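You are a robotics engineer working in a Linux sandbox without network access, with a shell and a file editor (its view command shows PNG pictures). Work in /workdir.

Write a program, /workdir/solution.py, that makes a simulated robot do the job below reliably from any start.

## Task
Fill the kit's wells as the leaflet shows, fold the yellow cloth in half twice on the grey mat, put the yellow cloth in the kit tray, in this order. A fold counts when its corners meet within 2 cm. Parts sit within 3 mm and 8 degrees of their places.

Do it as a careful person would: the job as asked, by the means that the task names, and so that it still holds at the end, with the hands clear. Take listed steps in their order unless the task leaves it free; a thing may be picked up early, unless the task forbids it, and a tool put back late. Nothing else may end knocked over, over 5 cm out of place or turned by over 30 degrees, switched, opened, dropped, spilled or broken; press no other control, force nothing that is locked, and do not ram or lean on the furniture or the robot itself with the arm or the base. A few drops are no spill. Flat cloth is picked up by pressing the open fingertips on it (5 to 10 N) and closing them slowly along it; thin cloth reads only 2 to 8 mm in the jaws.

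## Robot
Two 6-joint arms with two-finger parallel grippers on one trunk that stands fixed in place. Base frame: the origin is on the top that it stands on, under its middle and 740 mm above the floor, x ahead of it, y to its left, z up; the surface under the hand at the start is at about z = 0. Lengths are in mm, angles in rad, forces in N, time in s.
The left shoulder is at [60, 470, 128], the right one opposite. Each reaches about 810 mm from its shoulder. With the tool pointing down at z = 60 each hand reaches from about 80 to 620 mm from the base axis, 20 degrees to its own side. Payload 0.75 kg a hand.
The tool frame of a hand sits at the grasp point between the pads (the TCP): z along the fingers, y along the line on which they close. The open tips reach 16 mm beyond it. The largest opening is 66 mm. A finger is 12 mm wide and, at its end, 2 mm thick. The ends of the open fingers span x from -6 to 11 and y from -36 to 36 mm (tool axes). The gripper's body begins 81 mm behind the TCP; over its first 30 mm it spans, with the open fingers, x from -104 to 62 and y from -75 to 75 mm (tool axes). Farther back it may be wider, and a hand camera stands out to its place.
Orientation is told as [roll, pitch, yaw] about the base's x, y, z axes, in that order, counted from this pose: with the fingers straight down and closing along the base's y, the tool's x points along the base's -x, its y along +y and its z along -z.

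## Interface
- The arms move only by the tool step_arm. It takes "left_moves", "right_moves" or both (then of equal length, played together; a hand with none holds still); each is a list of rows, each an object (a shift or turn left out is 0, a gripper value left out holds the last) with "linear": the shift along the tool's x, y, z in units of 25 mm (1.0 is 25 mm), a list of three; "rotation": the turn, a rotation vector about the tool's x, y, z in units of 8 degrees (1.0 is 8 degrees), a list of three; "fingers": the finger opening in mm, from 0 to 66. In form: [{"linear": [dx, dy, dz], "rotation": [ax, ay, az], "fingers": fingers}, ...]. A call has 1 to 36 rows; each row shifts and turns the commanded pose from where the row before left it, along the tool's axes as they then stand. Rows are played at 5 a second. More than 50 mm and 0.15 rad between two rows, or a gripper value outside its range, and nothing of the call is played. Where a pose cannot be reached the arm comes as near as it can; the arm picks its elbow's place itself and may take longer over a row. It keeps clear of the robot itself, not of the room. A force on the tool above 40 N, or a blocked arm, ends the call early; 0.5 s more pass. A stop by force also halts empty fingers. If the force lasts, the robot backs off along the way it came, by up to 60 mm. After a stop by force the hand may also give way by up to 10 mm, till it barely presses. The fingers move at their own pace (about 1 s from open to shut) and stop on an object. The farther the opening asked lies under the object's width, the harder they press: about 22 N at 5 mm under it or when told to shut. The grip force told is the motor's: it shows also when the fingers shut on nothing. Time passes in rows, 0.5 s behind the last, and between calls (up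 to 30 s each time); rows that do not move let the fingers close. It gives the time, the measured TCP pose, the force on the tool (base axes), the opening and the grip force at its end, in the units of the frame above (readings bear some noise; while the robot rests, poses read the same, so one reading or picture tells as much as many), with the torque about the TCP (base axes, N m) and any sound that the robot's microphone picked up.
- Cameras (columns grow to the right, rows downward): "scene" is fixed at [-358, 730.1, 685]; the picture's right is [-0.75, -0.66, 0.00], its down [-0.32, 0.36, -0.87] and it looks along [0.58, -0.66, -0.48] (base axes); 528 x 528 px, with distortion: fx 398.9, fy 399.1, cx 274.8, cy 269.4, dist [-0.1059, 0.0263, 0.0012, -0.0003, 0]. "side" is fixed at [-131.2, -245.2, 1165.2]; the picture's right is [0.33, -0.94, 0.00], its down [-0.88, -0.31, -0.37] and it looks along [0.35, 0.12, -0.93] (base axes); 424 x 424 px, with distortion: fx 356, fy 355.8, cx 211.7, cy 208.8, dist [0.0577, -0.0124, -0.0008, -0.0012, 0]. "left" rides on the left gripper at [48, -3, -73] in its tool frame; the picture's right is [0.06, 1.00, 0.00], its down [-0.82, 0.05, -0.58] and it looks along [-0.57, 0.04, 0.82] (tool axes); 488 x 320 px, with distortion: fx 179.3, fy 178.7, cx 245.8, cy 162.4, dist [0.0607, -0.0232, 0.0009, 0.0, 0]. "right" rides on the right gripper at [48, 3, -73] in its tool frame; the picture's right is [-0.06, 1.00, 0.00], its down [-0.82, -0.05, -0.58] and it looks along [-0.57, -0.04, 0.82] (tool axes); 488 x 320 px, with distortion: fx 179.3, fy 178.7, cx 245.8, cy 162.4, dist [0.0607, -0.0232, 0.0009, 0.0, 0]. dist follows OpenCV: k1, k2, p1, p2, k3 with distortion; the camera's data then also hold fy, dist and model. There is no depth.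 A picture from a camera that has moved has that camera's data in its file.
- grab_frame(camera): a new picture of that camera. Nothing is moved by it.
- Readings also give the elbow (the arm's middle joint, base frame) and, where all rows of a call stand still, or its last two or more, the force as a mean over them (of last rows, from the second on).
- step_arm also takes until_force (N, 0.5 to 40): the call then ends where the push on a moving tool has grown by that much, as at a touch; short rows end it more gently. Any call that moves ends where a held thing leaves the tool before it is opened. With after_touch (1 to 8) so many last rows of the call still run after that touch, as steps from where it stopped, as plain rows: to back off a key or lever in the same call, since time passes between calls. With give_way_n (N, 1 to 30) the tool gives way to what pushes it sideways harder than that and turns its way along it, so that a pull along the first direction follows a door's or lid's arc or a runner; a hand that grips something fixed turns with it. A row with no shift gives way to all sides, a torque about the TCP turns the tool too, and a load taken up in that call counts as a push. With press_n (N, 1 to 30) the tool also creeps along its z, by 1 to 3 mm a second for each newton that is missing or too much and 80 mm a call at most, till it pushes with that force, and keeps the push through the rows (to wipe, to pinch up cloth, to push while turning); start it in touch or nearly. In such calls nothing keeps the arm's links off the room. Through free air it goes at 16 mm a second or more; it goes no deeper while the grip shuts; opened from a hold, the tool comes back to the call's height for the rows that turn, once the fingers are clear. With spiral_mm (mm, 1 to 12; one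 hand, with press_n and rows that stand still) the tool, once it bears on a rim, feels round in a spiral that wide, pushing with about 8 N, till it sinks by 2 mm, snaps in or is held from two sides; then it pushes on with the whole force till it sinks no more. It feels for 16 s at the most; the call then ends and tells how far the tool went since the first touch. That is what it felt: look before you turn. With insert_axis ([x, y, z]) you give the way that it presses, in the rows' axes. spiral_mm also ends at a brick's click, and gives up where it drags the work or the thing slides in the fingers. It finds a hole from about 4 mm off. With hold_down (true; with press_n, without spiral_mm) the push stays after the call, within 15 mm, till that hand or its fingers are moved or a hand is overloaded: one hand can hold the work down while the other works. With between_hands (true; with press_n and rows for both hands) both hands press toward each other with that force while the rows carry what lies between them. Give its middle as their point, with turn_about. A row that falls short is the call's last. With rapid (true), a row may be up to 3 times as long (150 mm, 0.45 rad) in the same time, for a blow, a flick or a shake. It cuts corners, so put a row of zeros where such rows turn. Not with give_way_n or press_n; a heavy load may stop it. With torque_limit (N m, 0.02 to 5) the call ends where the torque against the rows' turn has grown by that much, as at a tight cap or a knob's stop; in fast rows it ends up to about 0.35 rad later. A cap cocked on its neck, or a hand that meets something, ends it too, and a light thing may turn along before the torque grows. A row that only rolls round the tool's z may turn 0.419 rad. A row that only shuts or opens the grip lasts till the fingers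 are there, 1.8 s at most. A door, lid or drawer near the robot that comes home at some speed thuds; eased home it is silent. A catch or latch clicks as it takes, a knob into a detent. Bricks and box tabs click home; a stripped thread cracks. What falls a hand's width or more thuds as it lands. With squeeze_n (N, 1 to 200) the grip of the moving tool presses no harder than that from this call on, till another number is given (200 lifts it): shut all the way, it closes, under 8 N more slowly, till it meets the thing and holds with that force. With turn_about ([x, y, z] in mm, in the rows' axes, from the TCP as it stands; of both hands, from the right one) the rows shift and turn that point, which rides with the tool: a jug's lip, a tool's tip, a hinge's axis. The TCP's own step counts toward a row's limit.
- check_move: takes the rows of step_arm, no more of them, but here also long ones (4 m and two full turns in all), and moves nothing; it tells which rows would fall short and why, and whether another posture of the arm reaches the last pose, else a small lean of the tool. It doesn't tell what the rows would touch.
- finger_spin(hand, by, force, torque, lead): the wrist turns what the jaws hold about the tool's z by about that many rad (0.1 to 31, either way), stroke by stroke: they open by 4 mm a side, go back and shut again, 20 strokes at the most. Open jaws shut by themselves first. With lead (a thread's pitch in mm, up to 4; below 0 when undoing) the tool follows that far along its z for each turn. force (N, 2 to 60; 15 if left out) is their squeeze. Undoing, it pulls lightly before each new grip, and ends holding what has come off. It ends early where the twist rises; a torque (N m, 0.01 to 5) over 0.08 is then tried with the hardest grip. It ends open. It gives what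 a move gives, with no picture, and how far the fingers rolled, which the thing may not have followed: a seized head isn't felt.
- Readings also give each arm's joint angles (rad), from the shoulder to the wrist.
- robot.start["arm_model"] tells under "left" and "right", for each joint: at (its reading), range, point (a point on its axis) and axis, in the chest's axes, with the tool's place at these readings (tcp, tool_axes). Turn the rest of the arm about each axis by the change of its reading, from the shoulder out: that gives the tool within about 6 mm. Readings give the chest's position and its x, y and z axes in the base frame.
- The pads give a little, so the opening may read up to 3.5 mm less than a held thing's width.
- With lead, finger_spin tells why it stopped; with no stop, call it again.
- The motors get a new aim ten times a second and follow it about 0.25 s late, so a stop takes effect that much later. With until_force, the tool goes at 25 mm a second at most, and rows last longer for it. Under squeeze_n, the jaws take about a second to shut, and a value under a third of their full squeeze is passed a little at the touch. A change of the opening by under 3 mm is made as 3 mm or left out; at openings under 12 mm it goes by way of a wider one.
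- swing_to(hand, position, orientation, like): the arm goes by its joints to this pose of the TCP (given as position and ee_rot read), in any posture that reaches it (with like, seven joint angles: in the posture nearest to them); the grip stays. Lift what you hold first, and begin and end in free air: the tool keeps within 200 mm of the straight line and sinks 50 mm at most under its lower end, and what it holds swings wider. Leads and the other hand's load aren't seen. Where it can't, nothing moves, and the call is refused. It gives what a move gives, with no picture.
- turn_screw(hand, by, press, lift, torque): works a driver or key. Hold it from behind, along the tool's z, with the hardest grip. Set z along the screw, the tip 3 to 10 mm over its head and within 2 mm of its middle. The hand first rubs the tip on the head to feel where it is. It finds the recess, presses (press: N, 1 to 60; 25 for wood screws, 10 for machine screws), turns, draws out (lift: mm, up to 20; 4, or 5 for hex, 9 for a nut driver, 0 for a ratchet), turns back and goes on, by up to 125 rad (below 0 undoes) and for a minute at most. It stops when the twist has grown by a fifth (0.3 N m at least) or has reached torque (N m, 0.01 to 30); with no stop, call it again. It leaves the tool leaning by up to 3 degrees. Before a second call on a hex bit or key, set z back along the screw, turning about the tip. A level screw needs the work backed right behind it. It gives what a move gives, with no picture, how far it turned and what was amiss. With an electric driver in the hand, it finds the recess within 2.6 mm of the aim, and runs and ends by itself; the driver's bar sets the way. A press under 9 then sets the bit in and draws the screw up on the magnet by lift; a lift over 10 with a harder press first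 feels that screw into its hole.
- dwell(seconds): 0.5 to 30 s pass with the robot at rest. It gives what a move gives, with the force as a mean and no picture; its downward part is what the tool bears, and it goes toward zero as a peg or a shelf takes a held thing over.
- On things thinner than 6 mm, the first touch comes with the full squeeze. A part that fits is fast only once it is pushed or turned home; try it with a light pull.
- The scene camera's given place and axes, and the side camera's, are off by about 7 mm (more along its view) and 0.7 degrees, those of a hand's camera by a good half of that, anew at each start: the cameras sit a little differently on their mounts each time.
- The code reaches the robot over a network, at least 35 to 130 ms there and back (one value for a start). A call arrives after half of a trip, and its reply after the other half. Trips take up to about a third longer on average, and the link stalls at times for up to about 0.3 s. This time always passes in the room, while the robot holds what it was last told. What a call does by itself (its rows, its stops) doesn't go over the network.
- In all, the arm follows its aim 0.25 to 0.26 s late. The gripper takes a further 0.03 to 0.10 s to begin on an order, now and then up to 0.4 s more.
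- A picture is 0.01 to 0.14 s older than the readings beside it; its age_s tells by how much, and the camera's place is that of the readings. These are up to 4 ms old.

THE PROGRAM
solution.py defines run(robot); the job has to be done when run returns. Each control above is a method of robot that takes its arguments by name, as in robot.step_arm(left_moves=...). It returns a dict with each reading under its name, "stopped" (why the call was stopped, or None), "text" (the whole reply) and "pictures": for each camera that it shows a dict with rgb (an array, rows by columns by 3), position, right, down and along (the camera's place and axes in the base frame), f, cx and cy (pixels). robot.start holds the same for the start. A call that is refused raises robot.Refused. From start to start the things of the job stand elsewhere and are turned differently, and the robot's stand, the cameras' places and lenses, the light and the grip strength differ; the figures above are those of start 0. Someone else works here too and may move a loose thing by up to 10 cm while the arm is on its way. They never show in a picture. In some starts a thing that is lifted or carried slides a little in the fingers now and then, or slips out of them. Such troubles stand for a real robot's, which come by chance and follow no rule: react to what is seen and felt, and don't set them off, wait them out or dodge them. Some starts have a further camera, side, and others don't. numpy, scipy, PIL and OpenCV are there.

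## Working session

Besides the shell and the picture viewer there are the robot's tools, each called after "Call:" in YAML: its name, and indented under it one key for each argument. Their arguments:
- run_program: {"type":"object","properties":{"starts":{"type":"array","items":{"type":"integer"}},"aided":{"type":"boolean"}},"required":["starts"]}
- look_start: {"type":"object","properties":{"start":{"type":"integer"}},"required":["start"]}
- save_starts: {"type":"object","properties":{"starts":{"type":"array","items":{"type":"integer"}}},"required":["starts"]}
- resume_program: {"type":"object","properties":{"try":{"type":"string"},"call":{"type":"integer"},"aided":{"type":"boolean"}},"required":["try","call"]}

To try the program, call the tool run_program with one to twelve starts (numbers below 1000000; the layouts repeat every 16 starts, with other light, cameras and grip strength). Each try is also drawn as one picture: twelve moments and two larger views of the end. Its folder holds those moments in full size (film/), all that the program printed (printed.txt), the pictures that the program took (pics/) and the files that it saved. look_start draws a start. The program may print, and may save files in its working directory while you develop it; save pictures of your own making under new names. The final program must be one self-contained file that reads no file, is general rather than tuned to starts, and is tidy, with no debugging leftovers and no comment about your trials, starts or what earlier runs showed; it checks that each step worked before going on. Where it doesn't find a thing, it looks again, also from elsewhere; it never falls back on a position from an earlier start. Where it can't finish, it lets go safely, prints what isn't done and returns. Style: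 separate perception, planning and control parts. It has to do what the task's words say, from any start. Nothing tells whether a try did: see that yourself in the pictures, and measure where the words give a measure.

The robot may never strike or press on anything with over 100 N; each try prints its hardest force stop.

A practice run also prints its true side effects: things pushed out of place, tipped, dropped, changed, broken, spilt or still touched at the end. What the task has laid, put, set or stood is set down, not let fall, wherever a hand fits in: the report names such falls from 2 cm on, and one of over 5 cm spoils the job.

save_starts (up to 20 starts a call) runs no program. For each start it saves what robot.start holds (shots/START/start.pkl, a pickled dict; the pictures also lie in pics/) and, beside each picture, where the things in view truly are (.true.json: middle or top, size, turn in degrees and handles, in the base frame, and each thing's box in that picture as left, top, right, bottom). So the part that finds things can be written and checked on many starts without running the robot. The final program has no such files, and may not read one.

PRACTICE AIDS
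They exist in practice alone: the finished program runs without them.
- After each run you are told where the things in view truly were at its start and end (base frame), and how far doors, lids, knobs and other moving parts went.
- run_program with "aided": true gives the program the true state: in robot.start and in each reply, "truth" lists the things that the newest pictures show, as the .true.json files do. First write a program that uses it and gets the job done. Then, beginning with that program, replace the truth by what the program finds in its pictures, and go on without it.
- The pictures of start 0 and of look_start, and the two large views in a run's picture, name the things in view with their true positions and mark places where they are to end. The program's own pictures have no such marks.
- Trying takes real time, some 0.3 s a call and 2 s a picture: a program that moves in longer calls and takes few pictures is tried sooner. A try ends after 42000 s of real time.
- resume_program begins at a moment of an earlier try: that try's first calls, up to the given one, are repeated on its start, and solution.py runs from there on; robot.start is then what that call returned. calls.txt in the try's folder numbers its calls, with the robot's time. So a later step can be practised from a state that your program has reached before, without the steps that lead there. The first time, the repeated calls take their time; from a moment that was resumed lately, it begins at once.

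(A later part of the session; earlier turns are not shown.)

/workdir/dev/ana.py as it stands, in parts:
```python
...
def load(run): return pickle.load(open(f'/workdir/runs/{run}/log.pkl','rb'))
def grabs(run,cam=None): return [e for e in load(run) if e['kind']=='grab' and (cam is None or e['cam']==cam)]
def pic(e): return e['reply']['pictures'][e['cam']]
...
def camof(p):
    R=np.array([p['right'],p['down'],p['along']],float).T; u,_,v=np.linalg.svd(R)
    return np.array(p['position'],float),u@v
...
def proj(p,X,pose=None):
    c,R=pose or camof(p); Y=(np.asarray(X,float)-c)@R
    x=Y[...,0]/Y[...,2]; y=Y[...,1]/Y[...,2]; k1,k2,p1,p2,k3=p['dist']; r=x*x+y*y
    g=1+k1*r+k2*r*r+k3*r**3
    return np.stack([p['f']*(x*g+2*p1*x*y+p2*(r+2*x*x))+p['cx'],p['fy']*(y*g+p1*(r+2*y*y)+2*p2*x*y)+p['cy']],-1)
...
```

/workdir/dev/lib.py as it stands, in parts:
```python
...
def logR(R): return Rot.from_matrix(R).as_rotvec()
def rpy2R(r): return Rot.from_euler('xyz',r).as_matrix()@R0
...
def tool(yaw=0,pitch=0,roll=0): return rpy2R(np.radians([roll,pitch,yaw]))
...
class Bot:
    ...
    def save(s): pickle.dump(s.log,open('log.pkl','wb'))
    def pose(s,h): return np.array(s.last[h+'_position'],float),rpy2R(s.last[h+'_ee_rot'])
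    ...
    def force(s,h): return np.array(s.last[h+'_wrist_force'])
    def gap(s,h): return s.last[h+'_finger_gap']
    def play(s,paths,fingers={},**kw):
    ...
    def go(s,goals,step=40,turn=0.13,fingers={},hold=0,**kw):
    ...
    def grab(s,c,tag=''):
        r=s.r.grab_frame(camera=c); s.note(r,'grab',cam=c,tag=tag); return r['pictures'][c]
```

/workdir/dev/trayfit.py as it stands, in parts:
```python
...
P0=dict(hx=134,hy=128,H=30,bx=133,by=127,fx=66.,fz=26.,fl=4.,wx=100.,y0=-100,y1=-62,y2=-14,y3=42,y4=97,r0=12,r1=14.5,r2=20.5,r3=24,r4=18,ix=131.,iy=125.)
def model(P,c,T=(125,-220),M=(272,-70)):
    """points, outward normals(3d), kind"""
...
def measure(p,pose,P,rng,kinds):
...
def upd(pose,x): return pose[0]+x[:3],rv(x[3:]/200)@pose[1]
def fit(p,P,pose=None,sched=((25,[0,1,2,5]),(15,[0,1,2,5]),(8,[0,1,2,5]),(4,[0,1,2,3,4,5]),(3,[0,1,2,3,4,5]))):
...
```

View /tmp/a.png

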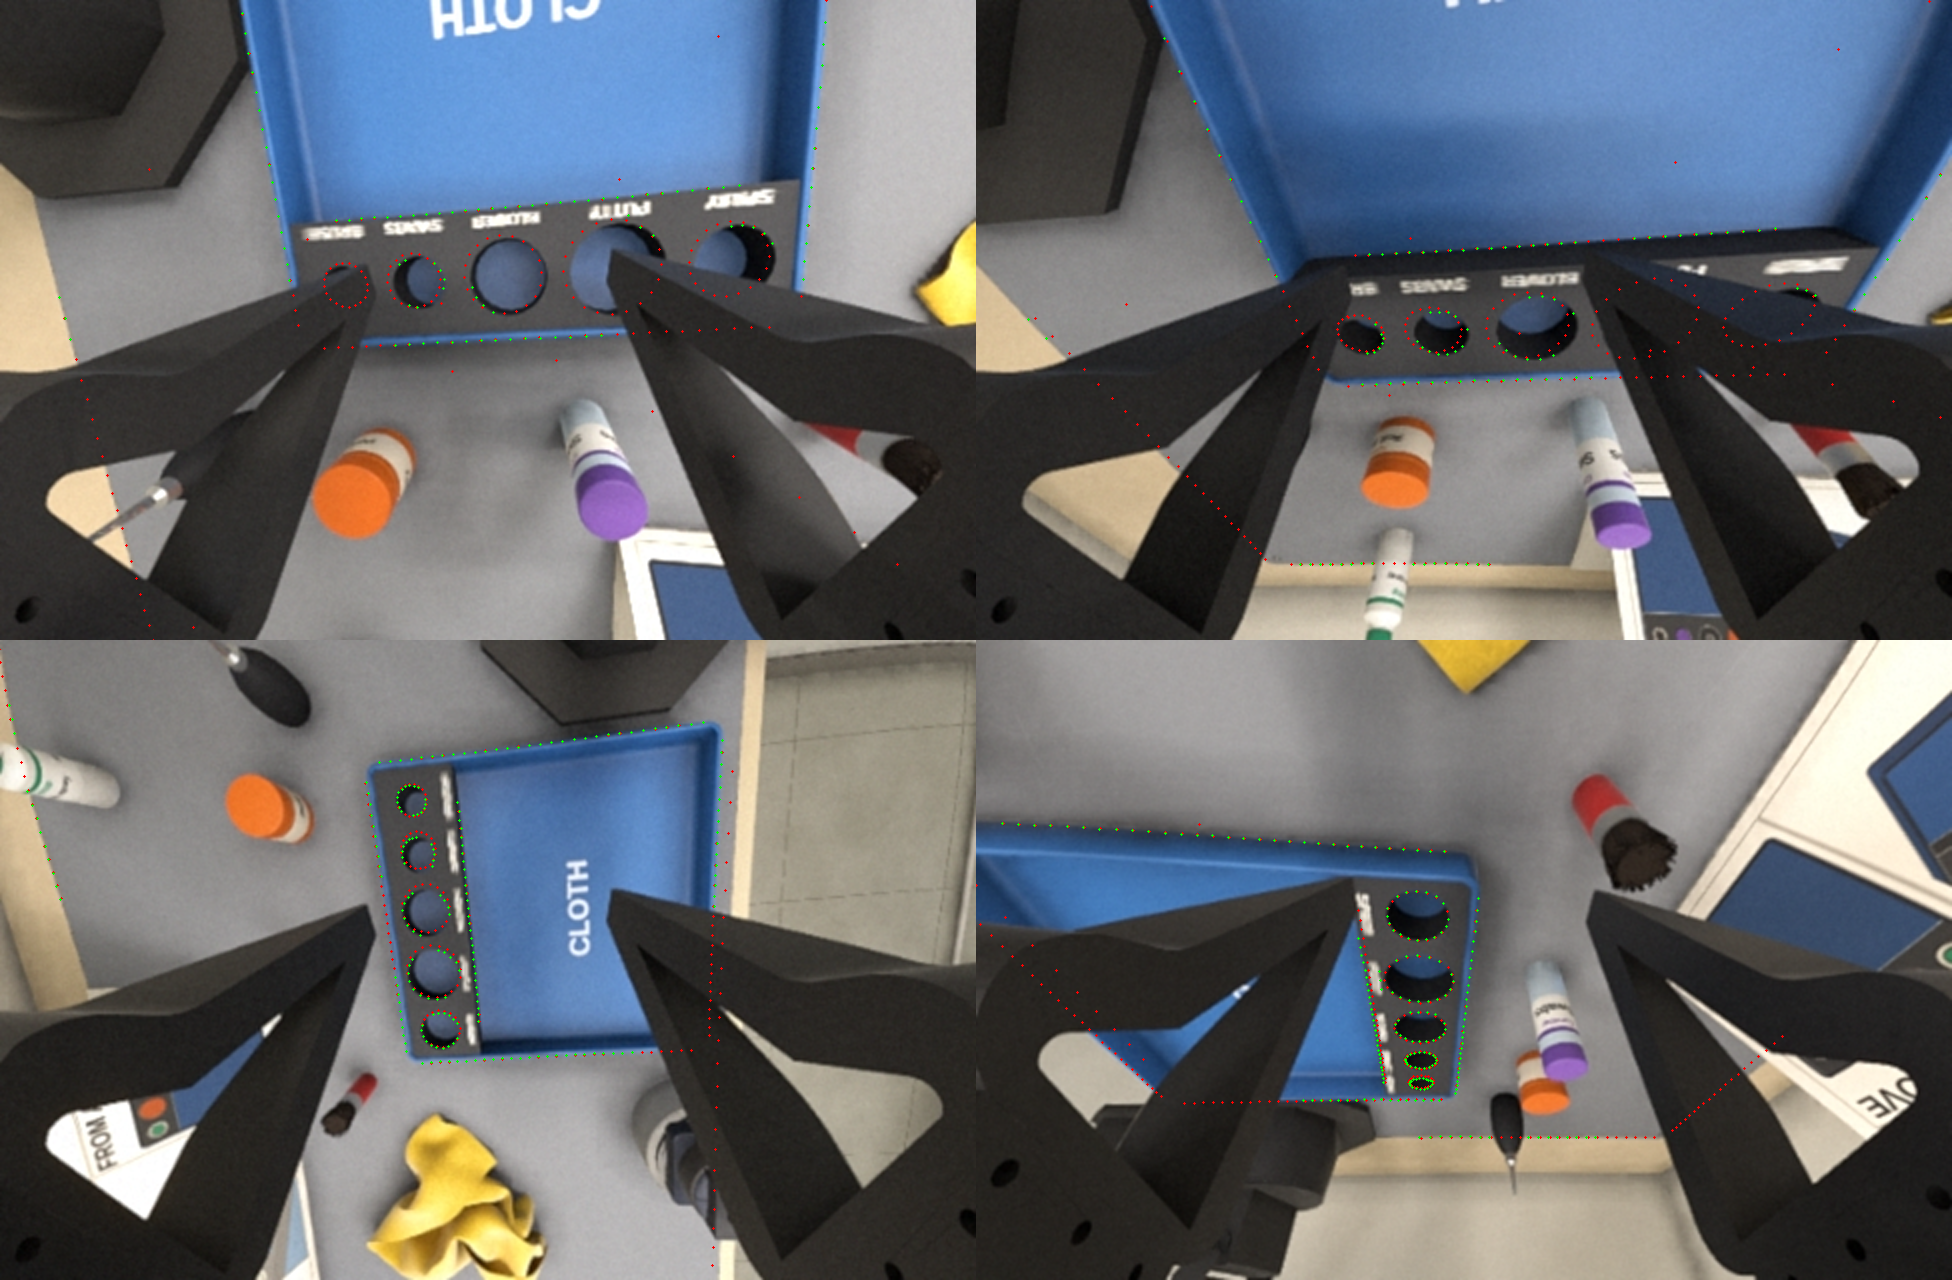

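```bash
cd /workdir/dev; cat > trayba.py <<'EOF'
from trayfit import *
D=[]
for s in (1,2,3,5,6,9):
    for i,e in enumerate(grabs(f'004_start{s}')):
        p=pic(e); p['name']=e['cam']; pose,m,err=fit(p,P0); D.append(dict(s=s,i=i,p=p,pose=pose,st=e['state'],cmd=e['cmd'][e['cam']],err=err,n=len(m)))
P=dict(P0); free=['bx','by','fx','fz','wx','y0','y1','y2','y3','y4','r0','r1','r2','r3','r4','hx']
for it in range(4):
    A=np.zeros((len(free),)*2); B=np.zeros(len(free)); allr=[]
    for d in D:
        p=d['p']; m,X=measure(p,d['pose'],P,2.5,[0,1,2,3,4,5])
        if len(m)<40 or d['err']>.5: continue
        I=[a[0] for a in m]; q=np.array([a[1] for a in m]); n=np.array([a[2] for a in m])
        f=lambda X,ps:((proj(p,X[I],ps)-q)*n).sum(1)
        r=f(X,d['pose']); w=1/np.sqrt(1+(r/.4)**2); allr+=[(a[3],x) for a,x in zip(m,r)]
        Jp=np.array([(f(X,upd(d['pose'],np.eye(6)[k]*.01))-r)/.01 for k in range(6)]).T*w[:,None]
        Jm=[]
        for k in free:
            X2=model({**P,k:P[k]+.001},d['pose'][0])[0]
            Jm.append((f(X2,d['pose'])-r)/.001 if len(X2)==len(X) else r*0)
        Jm=np.array(Jm).T*w[:,None]
        Pr=np.eye(len(r))-Jp@np.linalg.solve(Jp.T@Jp+1e-4*np.eye(6),Jp.T)
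        A+=Jm.T@Pr@Jm; B+=Jm.T@Pr@(r*w)
    dx=-np.linalg.solve(A+1e-2*np.eye(len(free)),B)
    for k,v in zip(free,dx): P[k]=round(float(P[k]+v),2)
    allr=np.array(allr); print(P,[(k,round(np.median(allr[allr[:,0]==k,1]),2),round(np.median(abs(allr[allr[:,0]==k,1])),2)) for k in range(6)])
    for d in D: d['pose'],m,d['err']=fit(d['p'],P,d['pose'],((3,[0,1,2,3,4,5]),)); d['n']=len(m); d['m']=m
pickle.dump((P,D),open('/tmp/D.pkl','wb'))
np.set_printoptions(precision=1,suppress=True,linewidth=200)
for d in D:
    if d['s']!=2: continue
    h=d['p']['name']; c0,Ra=camof(d['p']); c,R=d['pose']; dR=R@Ra.T; tcp=np.array(d['st'][h+'_position'])
    print(d['s'],d['i'],h,d['n'],round(d['err'],2),tcp,np.degrees(d['st'][h+'_ee_rot']),'dcam',c-c0,'dtcp',c+dR@(tcp-c0)-tcp,'rot',np.degrees(logR(dR)),'cmd',tcp-d['cmd'][0])
EOF
python3 trayba.py | sed 's/np.float64//g'
```

```text
{'hx': 134.23, 'hy': 128, 'H': 30, 'bx': 131.14, 'by': 124.46, 'fx': 66.34, 'fz': 26.99, 'fl': 4.0, 'wx': 100.87, 'y0': -99.7, 'y1': -59.26, 'y2': -11.09, 'y3': 44.29, 'y4': 98.07, 'r0': 11.34, 'r1': 13.85, 'r2': 19.94, 'r3': 23.34, 'r4': 17.42, 'ix': 131.0, 'iy': 125.0} [(0, (0.02), (0.16)), (1, (0.29), (0.32)), (2, (0.04), (0.13)), (3, (0.32), (0.88)), (4, (0.29), (0.7)), (5, (-0.07), (0.19))]
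{'hx': 134.32, 'hy': 128, 'H': 30, 'bx': 130.49, 'by': 123.73, 'fx': 66.48, 'fz': 27.42, 'fl': 4.0, 'wx': 101.19, 'y0': -99.53, 'y1': -58.16, 'y2': -10.1, 'y3': 45.11, 'y4': 98.47, 'r0': 11.17, 'r1': 13.73, 'r2': 19.86, 'r3': 23.05, 'r4': 17.3, 'ix': 131.0, 'iy': 125.0} [(0, (0.02), (0.15)), (1, (0.12), (0.2)), (2, (0.06), (0.13)), (3, (0.14), (0.33)), (4, (0.13), (0.33)), (5, (-0.07), (0.19))]
{'hx': 134.36, 'hy': 128, 'H': 30, 'bx': 130.35, 'by': 123.6, 'fx': 66.55, 'fz': 27.51, 'fl': 4.0, 'wx': 101.35, 'y0': -99.51, 'y1': -57.83, 'y2': -9.78, 'y3': 45.38, 'y4': 98.64, 'r0': 11.16, 'r1': 13.72, 'r2': 19.85, 'r3': 22.98, 'r4': 17.28, 'ix': 131.0, 'iy': 125.0} [(0, (0.02), (0.14)), (1, (0.07), (0.18)), (2, (0.03), (0.1)), (3, (0.01), (0.2)), (4, (0.09), (0.23)), (5, (-0.07), (0.19))]
{'hx': 134.36, 'hy': 128, 'H': 30, 'bx': 130.29, 'by': 123.52, 'fx': 66.58, 'fz': 27.55, 'fl': 4.0, 'wx': 101.41, 'y0': -99.5, 'y1': -57.69, 'y2': -9.62, 'y3': 45.51, 'y4': 98.72, 'r0': 11.16, 'r1': 13.73, 'r2': 19.85, 'r3': 22.95, 'r4': 17.28, 'ix': 131.0, 'iy': 125.0} [(0, (0.01), (0.14)), (1, (0.06), (0.2)), (2, (0.02), (0.1)), (3, (-0.02), (0.19)), (4, (0.09), (0.21)), (5, (-0.07), (0.2))]
2 0 right 166 0.1 [ 202.1 -251.   222.9] [-0.2  9.1  0.2] dcam [ 4.7 -2.1  1.7] dtcp [ 4.4 -6.8  1.9] rot [-2.8  0.2 -1.6] cmd [ 2.1 -1.   2.9]
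2 1 right 135 0.14 [ 203.3 -220.7  131.6] [-0.3  9.2  0.2] dcam [ 3.9 -2.6  2. ] dtcp [ 3.7 -7.   2.1] rot [-2.6  0.1 -1.2] cmd [ 3.3 -0.7  1.6]
2 2 right 107 0.17 [ 227.5 -222.3  128.1] [-1.1 24.6 -0.4] dcam [ 4.6 -2.8  2.6] dtcp [ 3.4 -7.1  2.7] rot [-2.8  0.8 -0.8] cmd [-2.5 -2.3 -1.9]
2 3 right 157 0.17 [ 223.  -300.7  129.5] [-0.4 -0.2  0.1] dcam [ 3.7 -2.2  0.9] dtcp [ 3.1 -6.5  0.9] rot [-2.4  0.3 -1.5] cmd [ 3.  -0.7 -0.5]
2 4 right 164 0.21 [ 221.9 -134.3  126.2] [-0.8 -0.3  0.1] dcam [ 3.7 -0.7  0.7] dtcp [ 4.1 -5.4  1.3] rot [-2.7 -0.4 -1.6] cmd [ 1.9 -4.3 -3.8]
2 5 right 86 0.15 [ 221.8 -134.5  126.4] [-1.   0.4 44.4] dcam [ 2.3 -2.1  2.7] dtcp [ 3.6 -6.6  1.7] rot [-2.7 -0.4 -1.5] cmd [ 1.8 -4.5 -3.6]
2 6 right 115 0.14 [ 219.8 -217.9  127.8] [-0.9  0.5 45.2] dcam [ 2.7 -3.9  2.7] dtcp [ 3.6 -7.7  1.6] rot [-2.2 -0.1 -1.5] cmd [-0.2  2.1 -2.2]
2 7 right 68 0.1 [ 220.5 -298.5  129.8] [-0.8  0.1 45.3] dcam [ 1.7 -3.3  3.6] dtcp [ 2.3 -7.4  2.3] rot [-2.4  0.2 -1.6] cmd [ 0.5  1.5 -0.2]
2 8 right 170 0.11 [ 202.4 -299.7  139.6] [-0.6  0.3 89.8] dcam [ 3.  -4.9  4.8] dtcp [ 3.7 -8.5  2.7] rot [-2.7  0.5 -1.6] cmd [ 2.4  0.3 -0.4]
2 9 right 132 0.12 [ 200.6 -223.9  136.2] [-0.2  0.8 90.2] dcam [ 2.9 -5.1  4.2] dtcp [ 4.2 -8.6  2.2] rot [-2.6 -0.  -1.5] cmd [ 0.6 -3.9 -3.8]
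2 10 right 206 0.14 [ 150.4 -221.5  246.2] [-0.3 20.9 90.2] dcam [ 3.8 -1.3  5.2] dtcp [ 6.4 -5.5  4.5] rot [-2.7 -1.3 -2.2] cmd [ 0.4 -1.5 -3.8]
2 11 right 222 0.16 [ 199.3 -150.3  246.9] [-0.9 30.4 60.2] dcam [ 2.1 -2.3  4.9] dtcp [ 4.2 -6.6  5.1] rot [-2.8 -1.4 -1.7] cmd [-0.7 -0.3 -3.1]
2 12 right 194 0.16 [ 239.8 -129.6  224.4] [-0.9 30.1 59.6] dcam [ 1.8 -1.3  4. ] dtcp [ 3.5 -6.   4.2] rot [-3.  -1.2 -1.9] cmd [-60.2 -29.6  24.4]
2 13 right 145 0.09 [ 242.3 -227.4  221.9] [-0.8 40.1 20.1] dcam [4.6 0.7 3.3] dtcp [ 4.6 -4.9  4. ] rot [-3.8 -0.  -0.8] cmd [-57.7 -27.4  21.9]
2 14 right 114 0.15 [ 272.8 -377.3  224.7] [-0.1 39.9 -0.1] dcam [ 1.5 -3.6 -1.4] dtcp [-0.3 -6.6 -1. ] rot [-2.1  1.2 -1.2] cmd [-57.2 -27.3  24.7]
2 15 right 97 0.35 [ 192.1 -409.9  227. ] [-0.3 -0.7 39.4] dcam [  5.5 -12.8  -2.5] dtcp [  4.1 -13.8  -3.6] rot [-0.3  1.4 -0.8] cmd [-57.9 -29.9  27. ]
2 16 right 205 0.15 [ 140.8 -232.1  323.1] [-0.5 19.3  0. ] dcam [6.4 1.1 0.8] dtcp [ 6.5 -4.8  1.3] rot [-3.6 -0.2 -1.4] cmd [-59.2 -32.1  23.1]
2 17 right 191 0.15 [  93.  -249.2  177.3] [  0.  -20.6   0. ] dcam [ 6.2 -3.6 -0.5] dtcp [ 8.2 -6.5  2.6] rot [-0.6 -2.5 -1.9] cmd [-57.  -29.2  27.3]
2 18 right 139 0.13 [ 140.  -252.3  153.1] [-0.6  9.3  0.1] dcam [ 4.8 -1.7  1.6] dtcp [ 5.1 -6.5  2.1] rot [-2.9 -0.3 -1.3] cmd [-60.  -32.3  23.1]
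2 19 right 124 0.17 [ 159.5 -249.6   99.3] [ 0.4 -0.8  0.2] dcam [ 4.2 -2.4  1.1] dtcp [ 4.8 -6.7  1.8] rot [-2.5 -0.5 -1.4] cmd [-55.5 -29.6  29.3]
2 20 right 160 0.14 [ 139.3 -280.4  242.5] [-1.1  9.5  0. ] dcam [ 5.4 -2.4  1. ] dtcp [ 5.7 -7.2  1.5] rot [-2.8 -0.3 -1.6] cmd [-60.7 -30.4  22.5]
2 21 left 189 0.3 [201.6 102.  244.5] [  0.5   1.4 -89.3] dcam [-2.9 -8.  -0.9] dtcp [ -1.  -10.4   0.7] rot [-1.8 -1.3  0.3] cmd [ 1.6  2.  -5.5]
2 22 left 236 0.15 [203.5   2.8 192.3] [  1.2   1.1 -70.1] dcam [-7.8 -8.8  4.1] dtcp [ -5.4 -10.4   5.6] rot [-1.5 -1.3  0.8] cmd [ 3.5  2.8 -7.7]
2 23 left 185 0.11 [154.5   0.5 133.5] [  0.9   2.1 -89.5] dcam [-10.5  -7.8   4.7] dtcp [-8.  -9.7  6. ] rot [-1.5 -1.5  0.7] cmd [  4.5   0.5 -16.5]
2 24 left 181 0.17 [252.3 -46.4 122.6] [  0.7  -8.2 -89.8] dcam [-8.6 -7.6  3.1] dtcp [-6.2 -9.2  4.8] rot [-1.5 -1.4  0.8] cmd [ 2.3  3.6 -7.4]
2 25 left 174 0.15 [251.9  49.1 137.7] [  0.1 -18.1 -90. ] dcam [-8.4 -3.3  7.6] dtcp [-5.5 -4.2  9.1] rot [-1.1 -1.8  1. ] cmd [  1.9  -0.9 -12.3]
2 26 left 224 0.14 [297.5  50.9 194.3] [  -0.3   -8.6 -120.1] dcam [-5.  -4.8  7.6] dtcp [-2.2 -6.2  7.5] rot [-0.9 -1.7  0.9] cmd [-2.5  0.9 -5.7]
2 27 left 222 0.28 [203.1 198.8 244.9] [  0.7 -14.1 -90.1] dcam [-5.3 -7.3 -1.1] dtcp [-2.6 -8.8  0.9] rot [-1.6 -1.7  0.9] cmd [ 3.1 -1.2 -5.1]
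2 28 left 187 0.15 [155.3 -16.4 171.1] [  1.5   0.2 -45. ] dcam [-7.9 -8.5  4.1] dtcp [ -6.1 -10.2   5.7] rot [-1.8 -1.   0.9] cmd [ 5.3  3.6 -8.9]
2 29 left 221 0.27 [200.3  95.9 240.4] [  0.6   1.5 -90.3] dcam [-4.6 -8.5 -2.1] dtcp [ -2.4 -10.9  -0.4] rot [-1.9 -1.4  0.6] cmd [ 0.3 -4.1 -9.6]
```

```bash
cd /workdir/dev; cat > errfit.py <<'EOF'
from trayfit import *
P,D=pickle.load(open('/tmp/D.pkl','rb'))
np.set_printoptions(precision=2,suppress=True,linewidth=220)
def prep(s,h):
    st=load(f'004_start{s}')[0]['reply']; K=Kin(st['arm_model'][h]); out=[]
    for d in D:
        if d['s']!=s or d['p']['name']!=h or d['err']>.25 or d['n']<90: continue
        p=d['p']; m=d['m']; X=model(P,d['pose'][0])[0]
        m,X=measure(p,d['pose'],P,2.5,[0,1,2,3,4,5])
        I=[a[0] for a in m]; q=np.array([a[1] for a in m]); n=np.array([a[2] for a in m])
        f=lambda ps:((proj(p,X[I],ps)-q)*n).sum(1); r=f(d['pose']); w=1/np.sqrt(1+(r/.4)**2)
        Jp=np.array([(f(upd(d['pose'],np.eye(6)[k]*.01))-r)/.01 for k in range(6)]).T*w[:,None]
        L=np.linalg.cholesky(Jp.T@Jp/len(r)+1e-6*np.eye(6)).T
        qq=np.array(d['st'][h+'_joint angles'])[J]; tp=np.array(d['st'][h+'_position']); tR=rpy2R(d['st'][h+'_ee_rot'])
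        F=np.r_[d['st'][h+'_wrist_force'],np.array(d['st'][h+'_wrist_torque'])*1000]
        out.append(dict(q=qq,tp=tp,tR=tR,cam=camof(p),pose=d['pose'],L=L,Jac=K.jac(qq),fk=K.fk(qq,True),F=F,i=d['i']))
    return K,out
def grav(o):
    p,R,Pj,A=o['fk']; ms=[(1,.8,(Pj[1]+Pj[2])/2),(2,.9,(Pj[2]+Pj[4])/2),(4,.9,Pj[4]+R[:,2]*90)]
    return np.array([sum(np.cross(c-Pj[j],[0,0,-9.81*m])@A[j] for k,m,c in ms if j<=max(k,4 if k==4 else k))/1000 for j in range(6)])
def feats(o,kinds):
    """columns: twist (dp at tcp, w*200) per parameter, prior sd"""
    C=[];S=[];tR=o['tR']; Jc=o['Jac']*np.array([1,1,1,200,200,200])[:,None]; I=np.eye(3); lever=o['tp']-o['cam'][0]
    def add(c,s): C.append(c*s); S.append(s)
    d=np.pi/180
    for k in range(3): add(np.r_[tR[:,k],0,0,0],2.5)
    for k in range(3): add(np.r_[np.cross(tR[:,k],lever),200*tR[:,k]],.4*d)
    if 'q' in kinds:
        for k in range(6): add(Jc[:,k],2*d)
    if 'g' in kinds:
        g=grav(o)
        for k in(1,2,3,4): add(Jc[:,k]*g[k],(.5 if k<3 else 2)*d)
    if 'w' in kinds:
        for k in range(3): add(np.r_[0,0,0,200*I[k]],2*d)
    if 't' in kinds:
        for k in range(3): add(np.r_[I[k],0,0,0],5)
    if 'r' in kinds:
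        for k in range(3): add(np.r_[0,0,0,200*tR[:,k]],2*d)
    if 'f' in kinds:
        tau=o['Jac'].T@o['F']/1000
        for k in range(6): add(Jc[:,k]*tau[k],.3*d)
    if 's' in kinds:
        for k in range(6): add(Jc[:,k]*np.sin(o['q'][k]),1*d); add(Jc[:,k]*np.cos(o['q'][k]),1*d)
    return np.array(C).T,np.array(S)
def solve(O,kinds):
    A=[];b=[];T=[]
    for o in O:
        C,S=feats(o,kinds); l=o['cam'][0]-o['tp']; G=np.eye(6); G[:3,3:]=-np.cross(np.eye(3),l).T.T.T*-1/200
        G[:3,3:]=np.array([np.cross(e,l) for e in np.eye(3)]).T/200
        y=np.r_[o['pose'][0]-o['cam'][0],200*logR(o['pose'][1]@o['cam'][1].T)]
        A.append(o['L']@G@C/.3); b.append(o['L']@y/.3); T.append((G,C,y))
    n=A[0].shape[1]; sol=lambda A,b:np.linalg.solve(np.vstack(A).T@np.vstack(A)+np.eye(n),np.vstack(A).T@np.hstack(b))
    x=sol(A,b); r=np.array([np.linalg.norm(a@x-bb)*.3 for a,bb in zip(A,b)])
    loo=np.array([np.linalg.norm(A[i]@sol(A[:i]+A[i+1:],b[:i]+b[i+1:])-b[i])*.3 for i in range(len(A))])
    return x*S,r,loo,T,x
if __name__=='__main__':
  DD={}
  for s in(1,2,3,5,6,9):
    for h in('right','left'): DD[s,h]=prep(s,h)
    K,O=DD[s,'right']
    print(s,len(O),'fk vs read',np.max([np.linalg.norm(o['fk'][0]-o['tp']) for o in O]).round(1),[(k,float(np.median(solve(O,k)[1]).round(2)),float(np.median(solve(O,k)[2]).round(2))) for k in('q','wt','qg','qwt','qgwt','qgf','qgs','qgwtrfs')])
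    x=solve(O,'qg')[0]; print('   ',x[:3],np.degrees(x[3:]))
  pickle.dump(DD,open('/tmp/DD.pkl','wb'))
EOF
python3 errfit.py
```

```text
1 20 fk vs read 0.8 [('q', 0.45, 0.52), ('wt', 0.89, 1.02), ('qg', 0.41, 0.5), ('qwt', 0.25, 0.31), ('qgwt', 0.26, 0.33), ('qgf', 0.37, 0.46), ('qgs', 0.36, 0.48), ('qgwtrfs', 0.24, 0.35)]
    [-0.03 -3.23  0.64] [ 0.13 -0.03  0.02 -1.    0.43 -0.35  1.52  0.37 -1.26  0.03  0.1  -0.21  0.01]
2 18 fk vs read 0.6 [('q', 0.52, 0.62), ('wt', 1.33, 1.57), ('qg', 0.52, 0.61), ('qwt', 0.2, 0.25), ('qgwt', 0.18, 0.23), ('qgf', 0.48, 0.67), ('qgs', 0.5, 0.69), ('qgwtrfs', 0.16, 0.23)]
    [ 0.96  0.65 -0.65] [-0.06 -0.15  0.05 -0.53  1.11 -1.29 -1.54  2.74  1.7  -0.02  0.02 -0.06  0.49]
3 18 fk vs read 0.8 [('q', 0.25, 0.28), ('wt', 1.38, 1.56), ('qg', 0.25, 0.28), ('qwt', 0.23, 0.26), ('qgwt', 0.23, 0.27), ('qgf', 0.22, 0.29), ('qgs', 0.23, 0.3), ('qgwtrfs', 0.19, 0.29)]
    [-2.75  2.   -0.21] [-0.4  -0.16 -0.06  0.82  0.63 -0.35 -3.23  1.03 -0.36 -0.   -0.1   0.04  0.41]
5 17 fk vs read 0.9 [('q', 0.37, 0.4), ('wt', 0.44, 0.54), ('qg', 0.37, 0.41), ('qwt', 0.25, 0.3), ('qgwt', 0.27, 0.41), ('qgf', 0.33, 0.42), ('qgs', 0.35, 0.43), ('qgwtrfs', 0.28, 0.43)]
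    [-5.58 -2.39  2.52] [ 0.18  0.45 -0.09 -0.43 -0.24  0.12  0.71 -0.02 -3.41  0.    0.01  0.04 -0.09]
6 16 fk vs read 0.8 [('q', 0.52, 0.63), ('wt', 2.63, 3.16), ('qg', 0.53, 0.72), ('qwt', 0.4, 0.53), ('qgwt', 0.39, 0.53), ('qgf', 0.56, 0.7), ('qgs', 0.52, 0.78), ('qgwtrfs', 0.37, 0.61)]
    [-7.71 -1.98  4.73] [-0.45  0.02 -0.04  1.99  0.42 -0.75 -5.06 -0.18 -1.85 -0.03  0.03 -0.12  0.08]
9 17 fk vs read 0.8 [('q', 1.17, 1.38), ('wt', 2.09, 2.75), ('qg', 1.15, 1.41), ('qwt', 0.5, 0.86), ('qgwt', 0.55, 0.87), ('qgf', 1.09, 1.44), ('qgs', 1.05, 1.35), ('qgwtrfs', 0.52, 0.92)]
    [ 1.35 -0.73 -2.03] [-0.17  0.24 -0.16 -2.14 -1.06  0.66  3.65  1.45 -4.67 -0.    0.02  0.52 -0.17]
```

```bash
cd /workdir/dev; cat > e2.py <<'EOF'
from errfit import *
DD=pickle.load(open('/tmp/DD.pkl','rb'))
for h in('right','left'):
  for s in(1,2,3,5,6,9):
    K,O=DD[s,h]
    print(h,s,len(O),[(k,float(np.median(solve(O,k)[1]).round(2)),float(np.median(solve(O,k)[2]).round(2))) for k in('q','qt','qw','qwt','qtg','qtf','qtr')])
    x,r,loo,T,xx=solve(O,'qt'); print('   cam',x[:3],np.degrees(x[3:6]),'q',np.degrees(x[6:12]),'t',x[12:])
    if h=='right' and s in(6,9): print('     ',r)
EOF
python3 e2.py
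```

```text
right 1 20 [('q', 0.45, 0.52), ('qt', 0.35, 0.38), ('qw', 0.34, 0.43), ('qwt', 0.25, 0.31), ('qtg', 0.32, 0.41), ('qtf', 0.31, 0.4), ('qtr', 0.34, 0.38)]
   cam [ 0.26 -2.6   1.79] [ 0.16 -0.06  0.02] q [-0.6   0.69  0.23  1.66  0.04 -1.04] t [ 2.69 -1.74  2.76]
right 2 18 [('q', 0.52, 0.62), ('qt', 0.21, 0.26), ('qw', 0.47, 0.52), ('qwt', 0.2, 0.25), ('qtg', 0.18, 0.2), ('qtf', 0.21, 0.26), ('qtr', 0.21, 0.26)]
   cam [ 1.4   0.83 -1.41] [-0.18 -0.25  0.08] q [ 0.48  0.32 -0.26 -1.33  2.21  2.32] t [ 7.03 -1.11 -0.01]
right 3 18 [('q', 0.25, 0.28), ('qt', 0.23, 0.26), ('qw', 0.25, 0.29), ('qwt', 0.23, 0.26), ('qtg', 0.23, 0.25), ('qtf', 0.22, 0.26), ('qtr', 0.22, 0.25)]
   cam [-2.63  1.89 -0.87] [-0.44 -0.2  -0.05] q [ 1.01  0.61 -0.47 -3.19  0.76 -0.24] t [ 1.27 -0.12  0.31]
right 5 17 [('q', 0.37, 0.4), ('qt', 0.32, 0.4), ('qw', 0.28, 0.33), ('qwt', 0.25, 0.3), ('qtg', 0.33, 0.41), ('qtf', 0.31, 0.43), ('qtr', 0.32, 0.41)]
   cam [-5.5  -2.48  2.25] [ 0.13  0.45 -0.08] q [-0.22 -0.31  0.12  0.74  0.07 -3.27] t [ 1.18 -0.55 -0.86]
right 6 16 [('q', 0.52, 0.63), ('qt', 0.52, 0.65), ('qw', 0.47, 0.54), ('qwt', 0.4, 0.53), ('qtg', 0.5, 0.66), ('qtf', 0.51, 0.68), ('qtr', 0.5, 0.66)]
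   cam [-7.86 -2.39  3.45] [-0.51  0.03 -0.03] q [ 1.83 -0.14 -0.43 -5.1   0.07 -1.96] t [ 0.02  2.34 -2.74]
      [0.48 0.45 0.49 0.75 0.54 0.32 0.41 0.6  0.61 0.71 0.59 0.48 0.57 0.47 0.6  0.49]
right 9 17 [('q', 1.17, 1.38), ('qt', 0.68, 0.85), ('qw', 0.95, 1.26), ('qwt', 0.5, 0.86), ('qtg', 0.65, 0.96), ('qtf', 0.69, 0.93), ('qtr', 0.67, 0.84)]
   cam [ 2.1   0.58 -2.19] [-0.2   0.18 -0.15] q [-0.69 -1.33  1.31  4.08  1.12 -3.79] t [10.4  -4.25  1.02]
      [0.86 0.27 1.04 0.68 0.96 0.47 0.8  0.72 0.97 1.05 5.38 0.43 0.37 0.43 0.63 0.57 0.5 ]
left 1 6 [('q', 0.26, 0.46), ('qt', 0.26, 0.54), ('qw', 0.21, 0.45), ('qwt', 0.2, 0.44), ('qtg', 0.24, 0.5), ('qtf', 0.2, 0.56), ('qtr', 0.26, 0.56)]
   cam [ 1.64  1.26 -1.54] [-0.3   0.   -0.04] q [-0.82 -0.28 -0.14  2.05 -0.57  0.45] t [-2.92  0.79  1.08]
left 2 6 [('q', 0.26, 0.46), ('qt', 0.22, 0.38), ('qw', 0.22, 0.47), ('qwt', 0.21, 0.44), ('qtg', 0.22, 0.46), ('qtf', 0.21, 0.44), ('qtr', 0.22, 0.45)]
   cam [ 0.22 -1.58 -1.77] [ 0.06  0.12 -0.02] q [ 0.55  0.04 -0.32 -0.85 -1.74  1.24] t [-4.06 -2.04  1.96]
left 3 6 [('q', 0.26, 0.4), ('qt', 0.19, 0.43), ('qw', 0.24, 0.54), ('qwt', 0.21, 0.43), ('qtg', 0.18, 0.46), ('qtf', 0.17, 0.4), ('qtr', 0.2, 0.49)]
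   cam [ 5.11 -0.42 -1.96] [ 0.27  0.47 -0.08] q [-2.03 -0.36  0.28  5.58 -0.58  2.03] t [-1.46  2.96  3.28]
left 5 6 [('q', 0.21, 0.32), ('qt', 0.2, 0.36), ('qw', 0.21, 0.36), ('qwt', 0.2, 0.41), ('qtg', 0.17, 0.39), ('qtf', 0.18, 0.4), ('qtr', 0.18, 0.33)]
   cam [-0.44 -0.69  0.38] [0.18 0.26 0.03] q [-1.01  0.14 -0.06  3.36 -0.88 -0.44] t [-0.27  1.39 -0.36]
left 6 5 [('q', 0.34, 0.8), ('qt', 0.25, 0.86), ('qw', 0.31, 0.46), ('qwt', 0.26, 0.35), ('qtg', 0.24, 0.81), ('qtf', 0.23, 1.0), ('qtr', 0.24, 0.46)]
   cam [-0.77  4.11 -0.37] [-0.27  0.52 -0.14] q [-0.07  0.07 -0.16 -1.5   1.84  1.3 ] t [ 5.55 -1.81  3.43]
left 9 6 [('q', 0.24, 0.42), ('qt', 0.25, 0.46), ('qw', 0.19, 0.31), ('qwt', 0.18, 0.36), ('qtg', 0.22, 0.44), ('qtf', 0.23, 0.53), ('qtr', 0.22, 0.43)]
   cam [-1.41  0.63 -1.21] [-0.07  0.12  0.05] q [-0.42 -0.39  0.32  0.59  0.3  -1.4 ] t [ 1.03 -2.14  1.85]
```

```bash
cd /workdir
cat > solution.py <<'EOF'
import sys; sys.path.insert(0,'/workdir/dev')
from lib import *
def run(robot):
    b=Bot(robot)
    def C():
        return np.array(b.truth['yellow cloth']['own_corners'])
    def look(tag,cams=('side','scene')):
        for c in cams: b.grab(c,tag)
        print(tag,b.last['time'],C().tolist(),b.truth['yellow cloth']['lies_open'],b.pose('left')[0],b.gap('left'),b.force('left'))
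    try:
        c=C(); mid=np.array(b.truth['yellow cloth']['centre']); d=mid-c[3]; d[2]=0; d/=np.linalg.norm(d)
        g=c[3]+d*28; yaw=np.degrees(np.arctan2(d[1],d[0]))
        print('yaw',yaw)
        R=tool(yaw)
        b.go({'left':([300,300,280],tool(-60)),'right':([250,-300,280],tool(60))})
        b.go({'left':([g[0],g[1],100],R)},fingers={'left':36},hold=1); look('above',['left'])
        b.go({'left':([g[0],g[1],38],R)},hold=1); look('near',['left'])
        r=b.go({'left':([g[0],g[1],0],R)},step=4,until_force=6); print(r['text'])
        look('touch',['left'])
        p,R=b.cmd['left']
        r=b.play({'left':[(p,R)]*14},fingers={'left':[36,36,36,36,32,28,24,20,16,12,8,4,0,0]},press_n=7); print(r['text'])
        look('pinch',['left'])
        b.go({'left':([g[0],g[1],80],R)},step=20,hold=1); look('lift',['left','scene'])
        b.go({'left':([220,220,440],tool(-70,-20))},step=30,hold=5); look('hang',['left','scene','side','right'])
        b.go({'left':([200,60,420],tool(-70,-45))},step=30,hold=3); look('hang2',['scene','side','right'])
        b.go({'left':([400,330,40],tool(-30,0))},step=20,hold=3); look('drag',['left','scene','side'])
        b.go({'left':([400,330,24],tool(-30,0))},step=20,hold=1)
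        b.go({'left':([400,330,24],tool(-30,0))},fingers={'left':40},hold=1)
        b.go({'left':([330,250,200],tool(-110,10))},hold=1); look('end',['left','scene','side'])
    finally:
        b.save(); print('real',time.time()-b.t0, b.last['time'])
EOF
```

```text
(no output)
```

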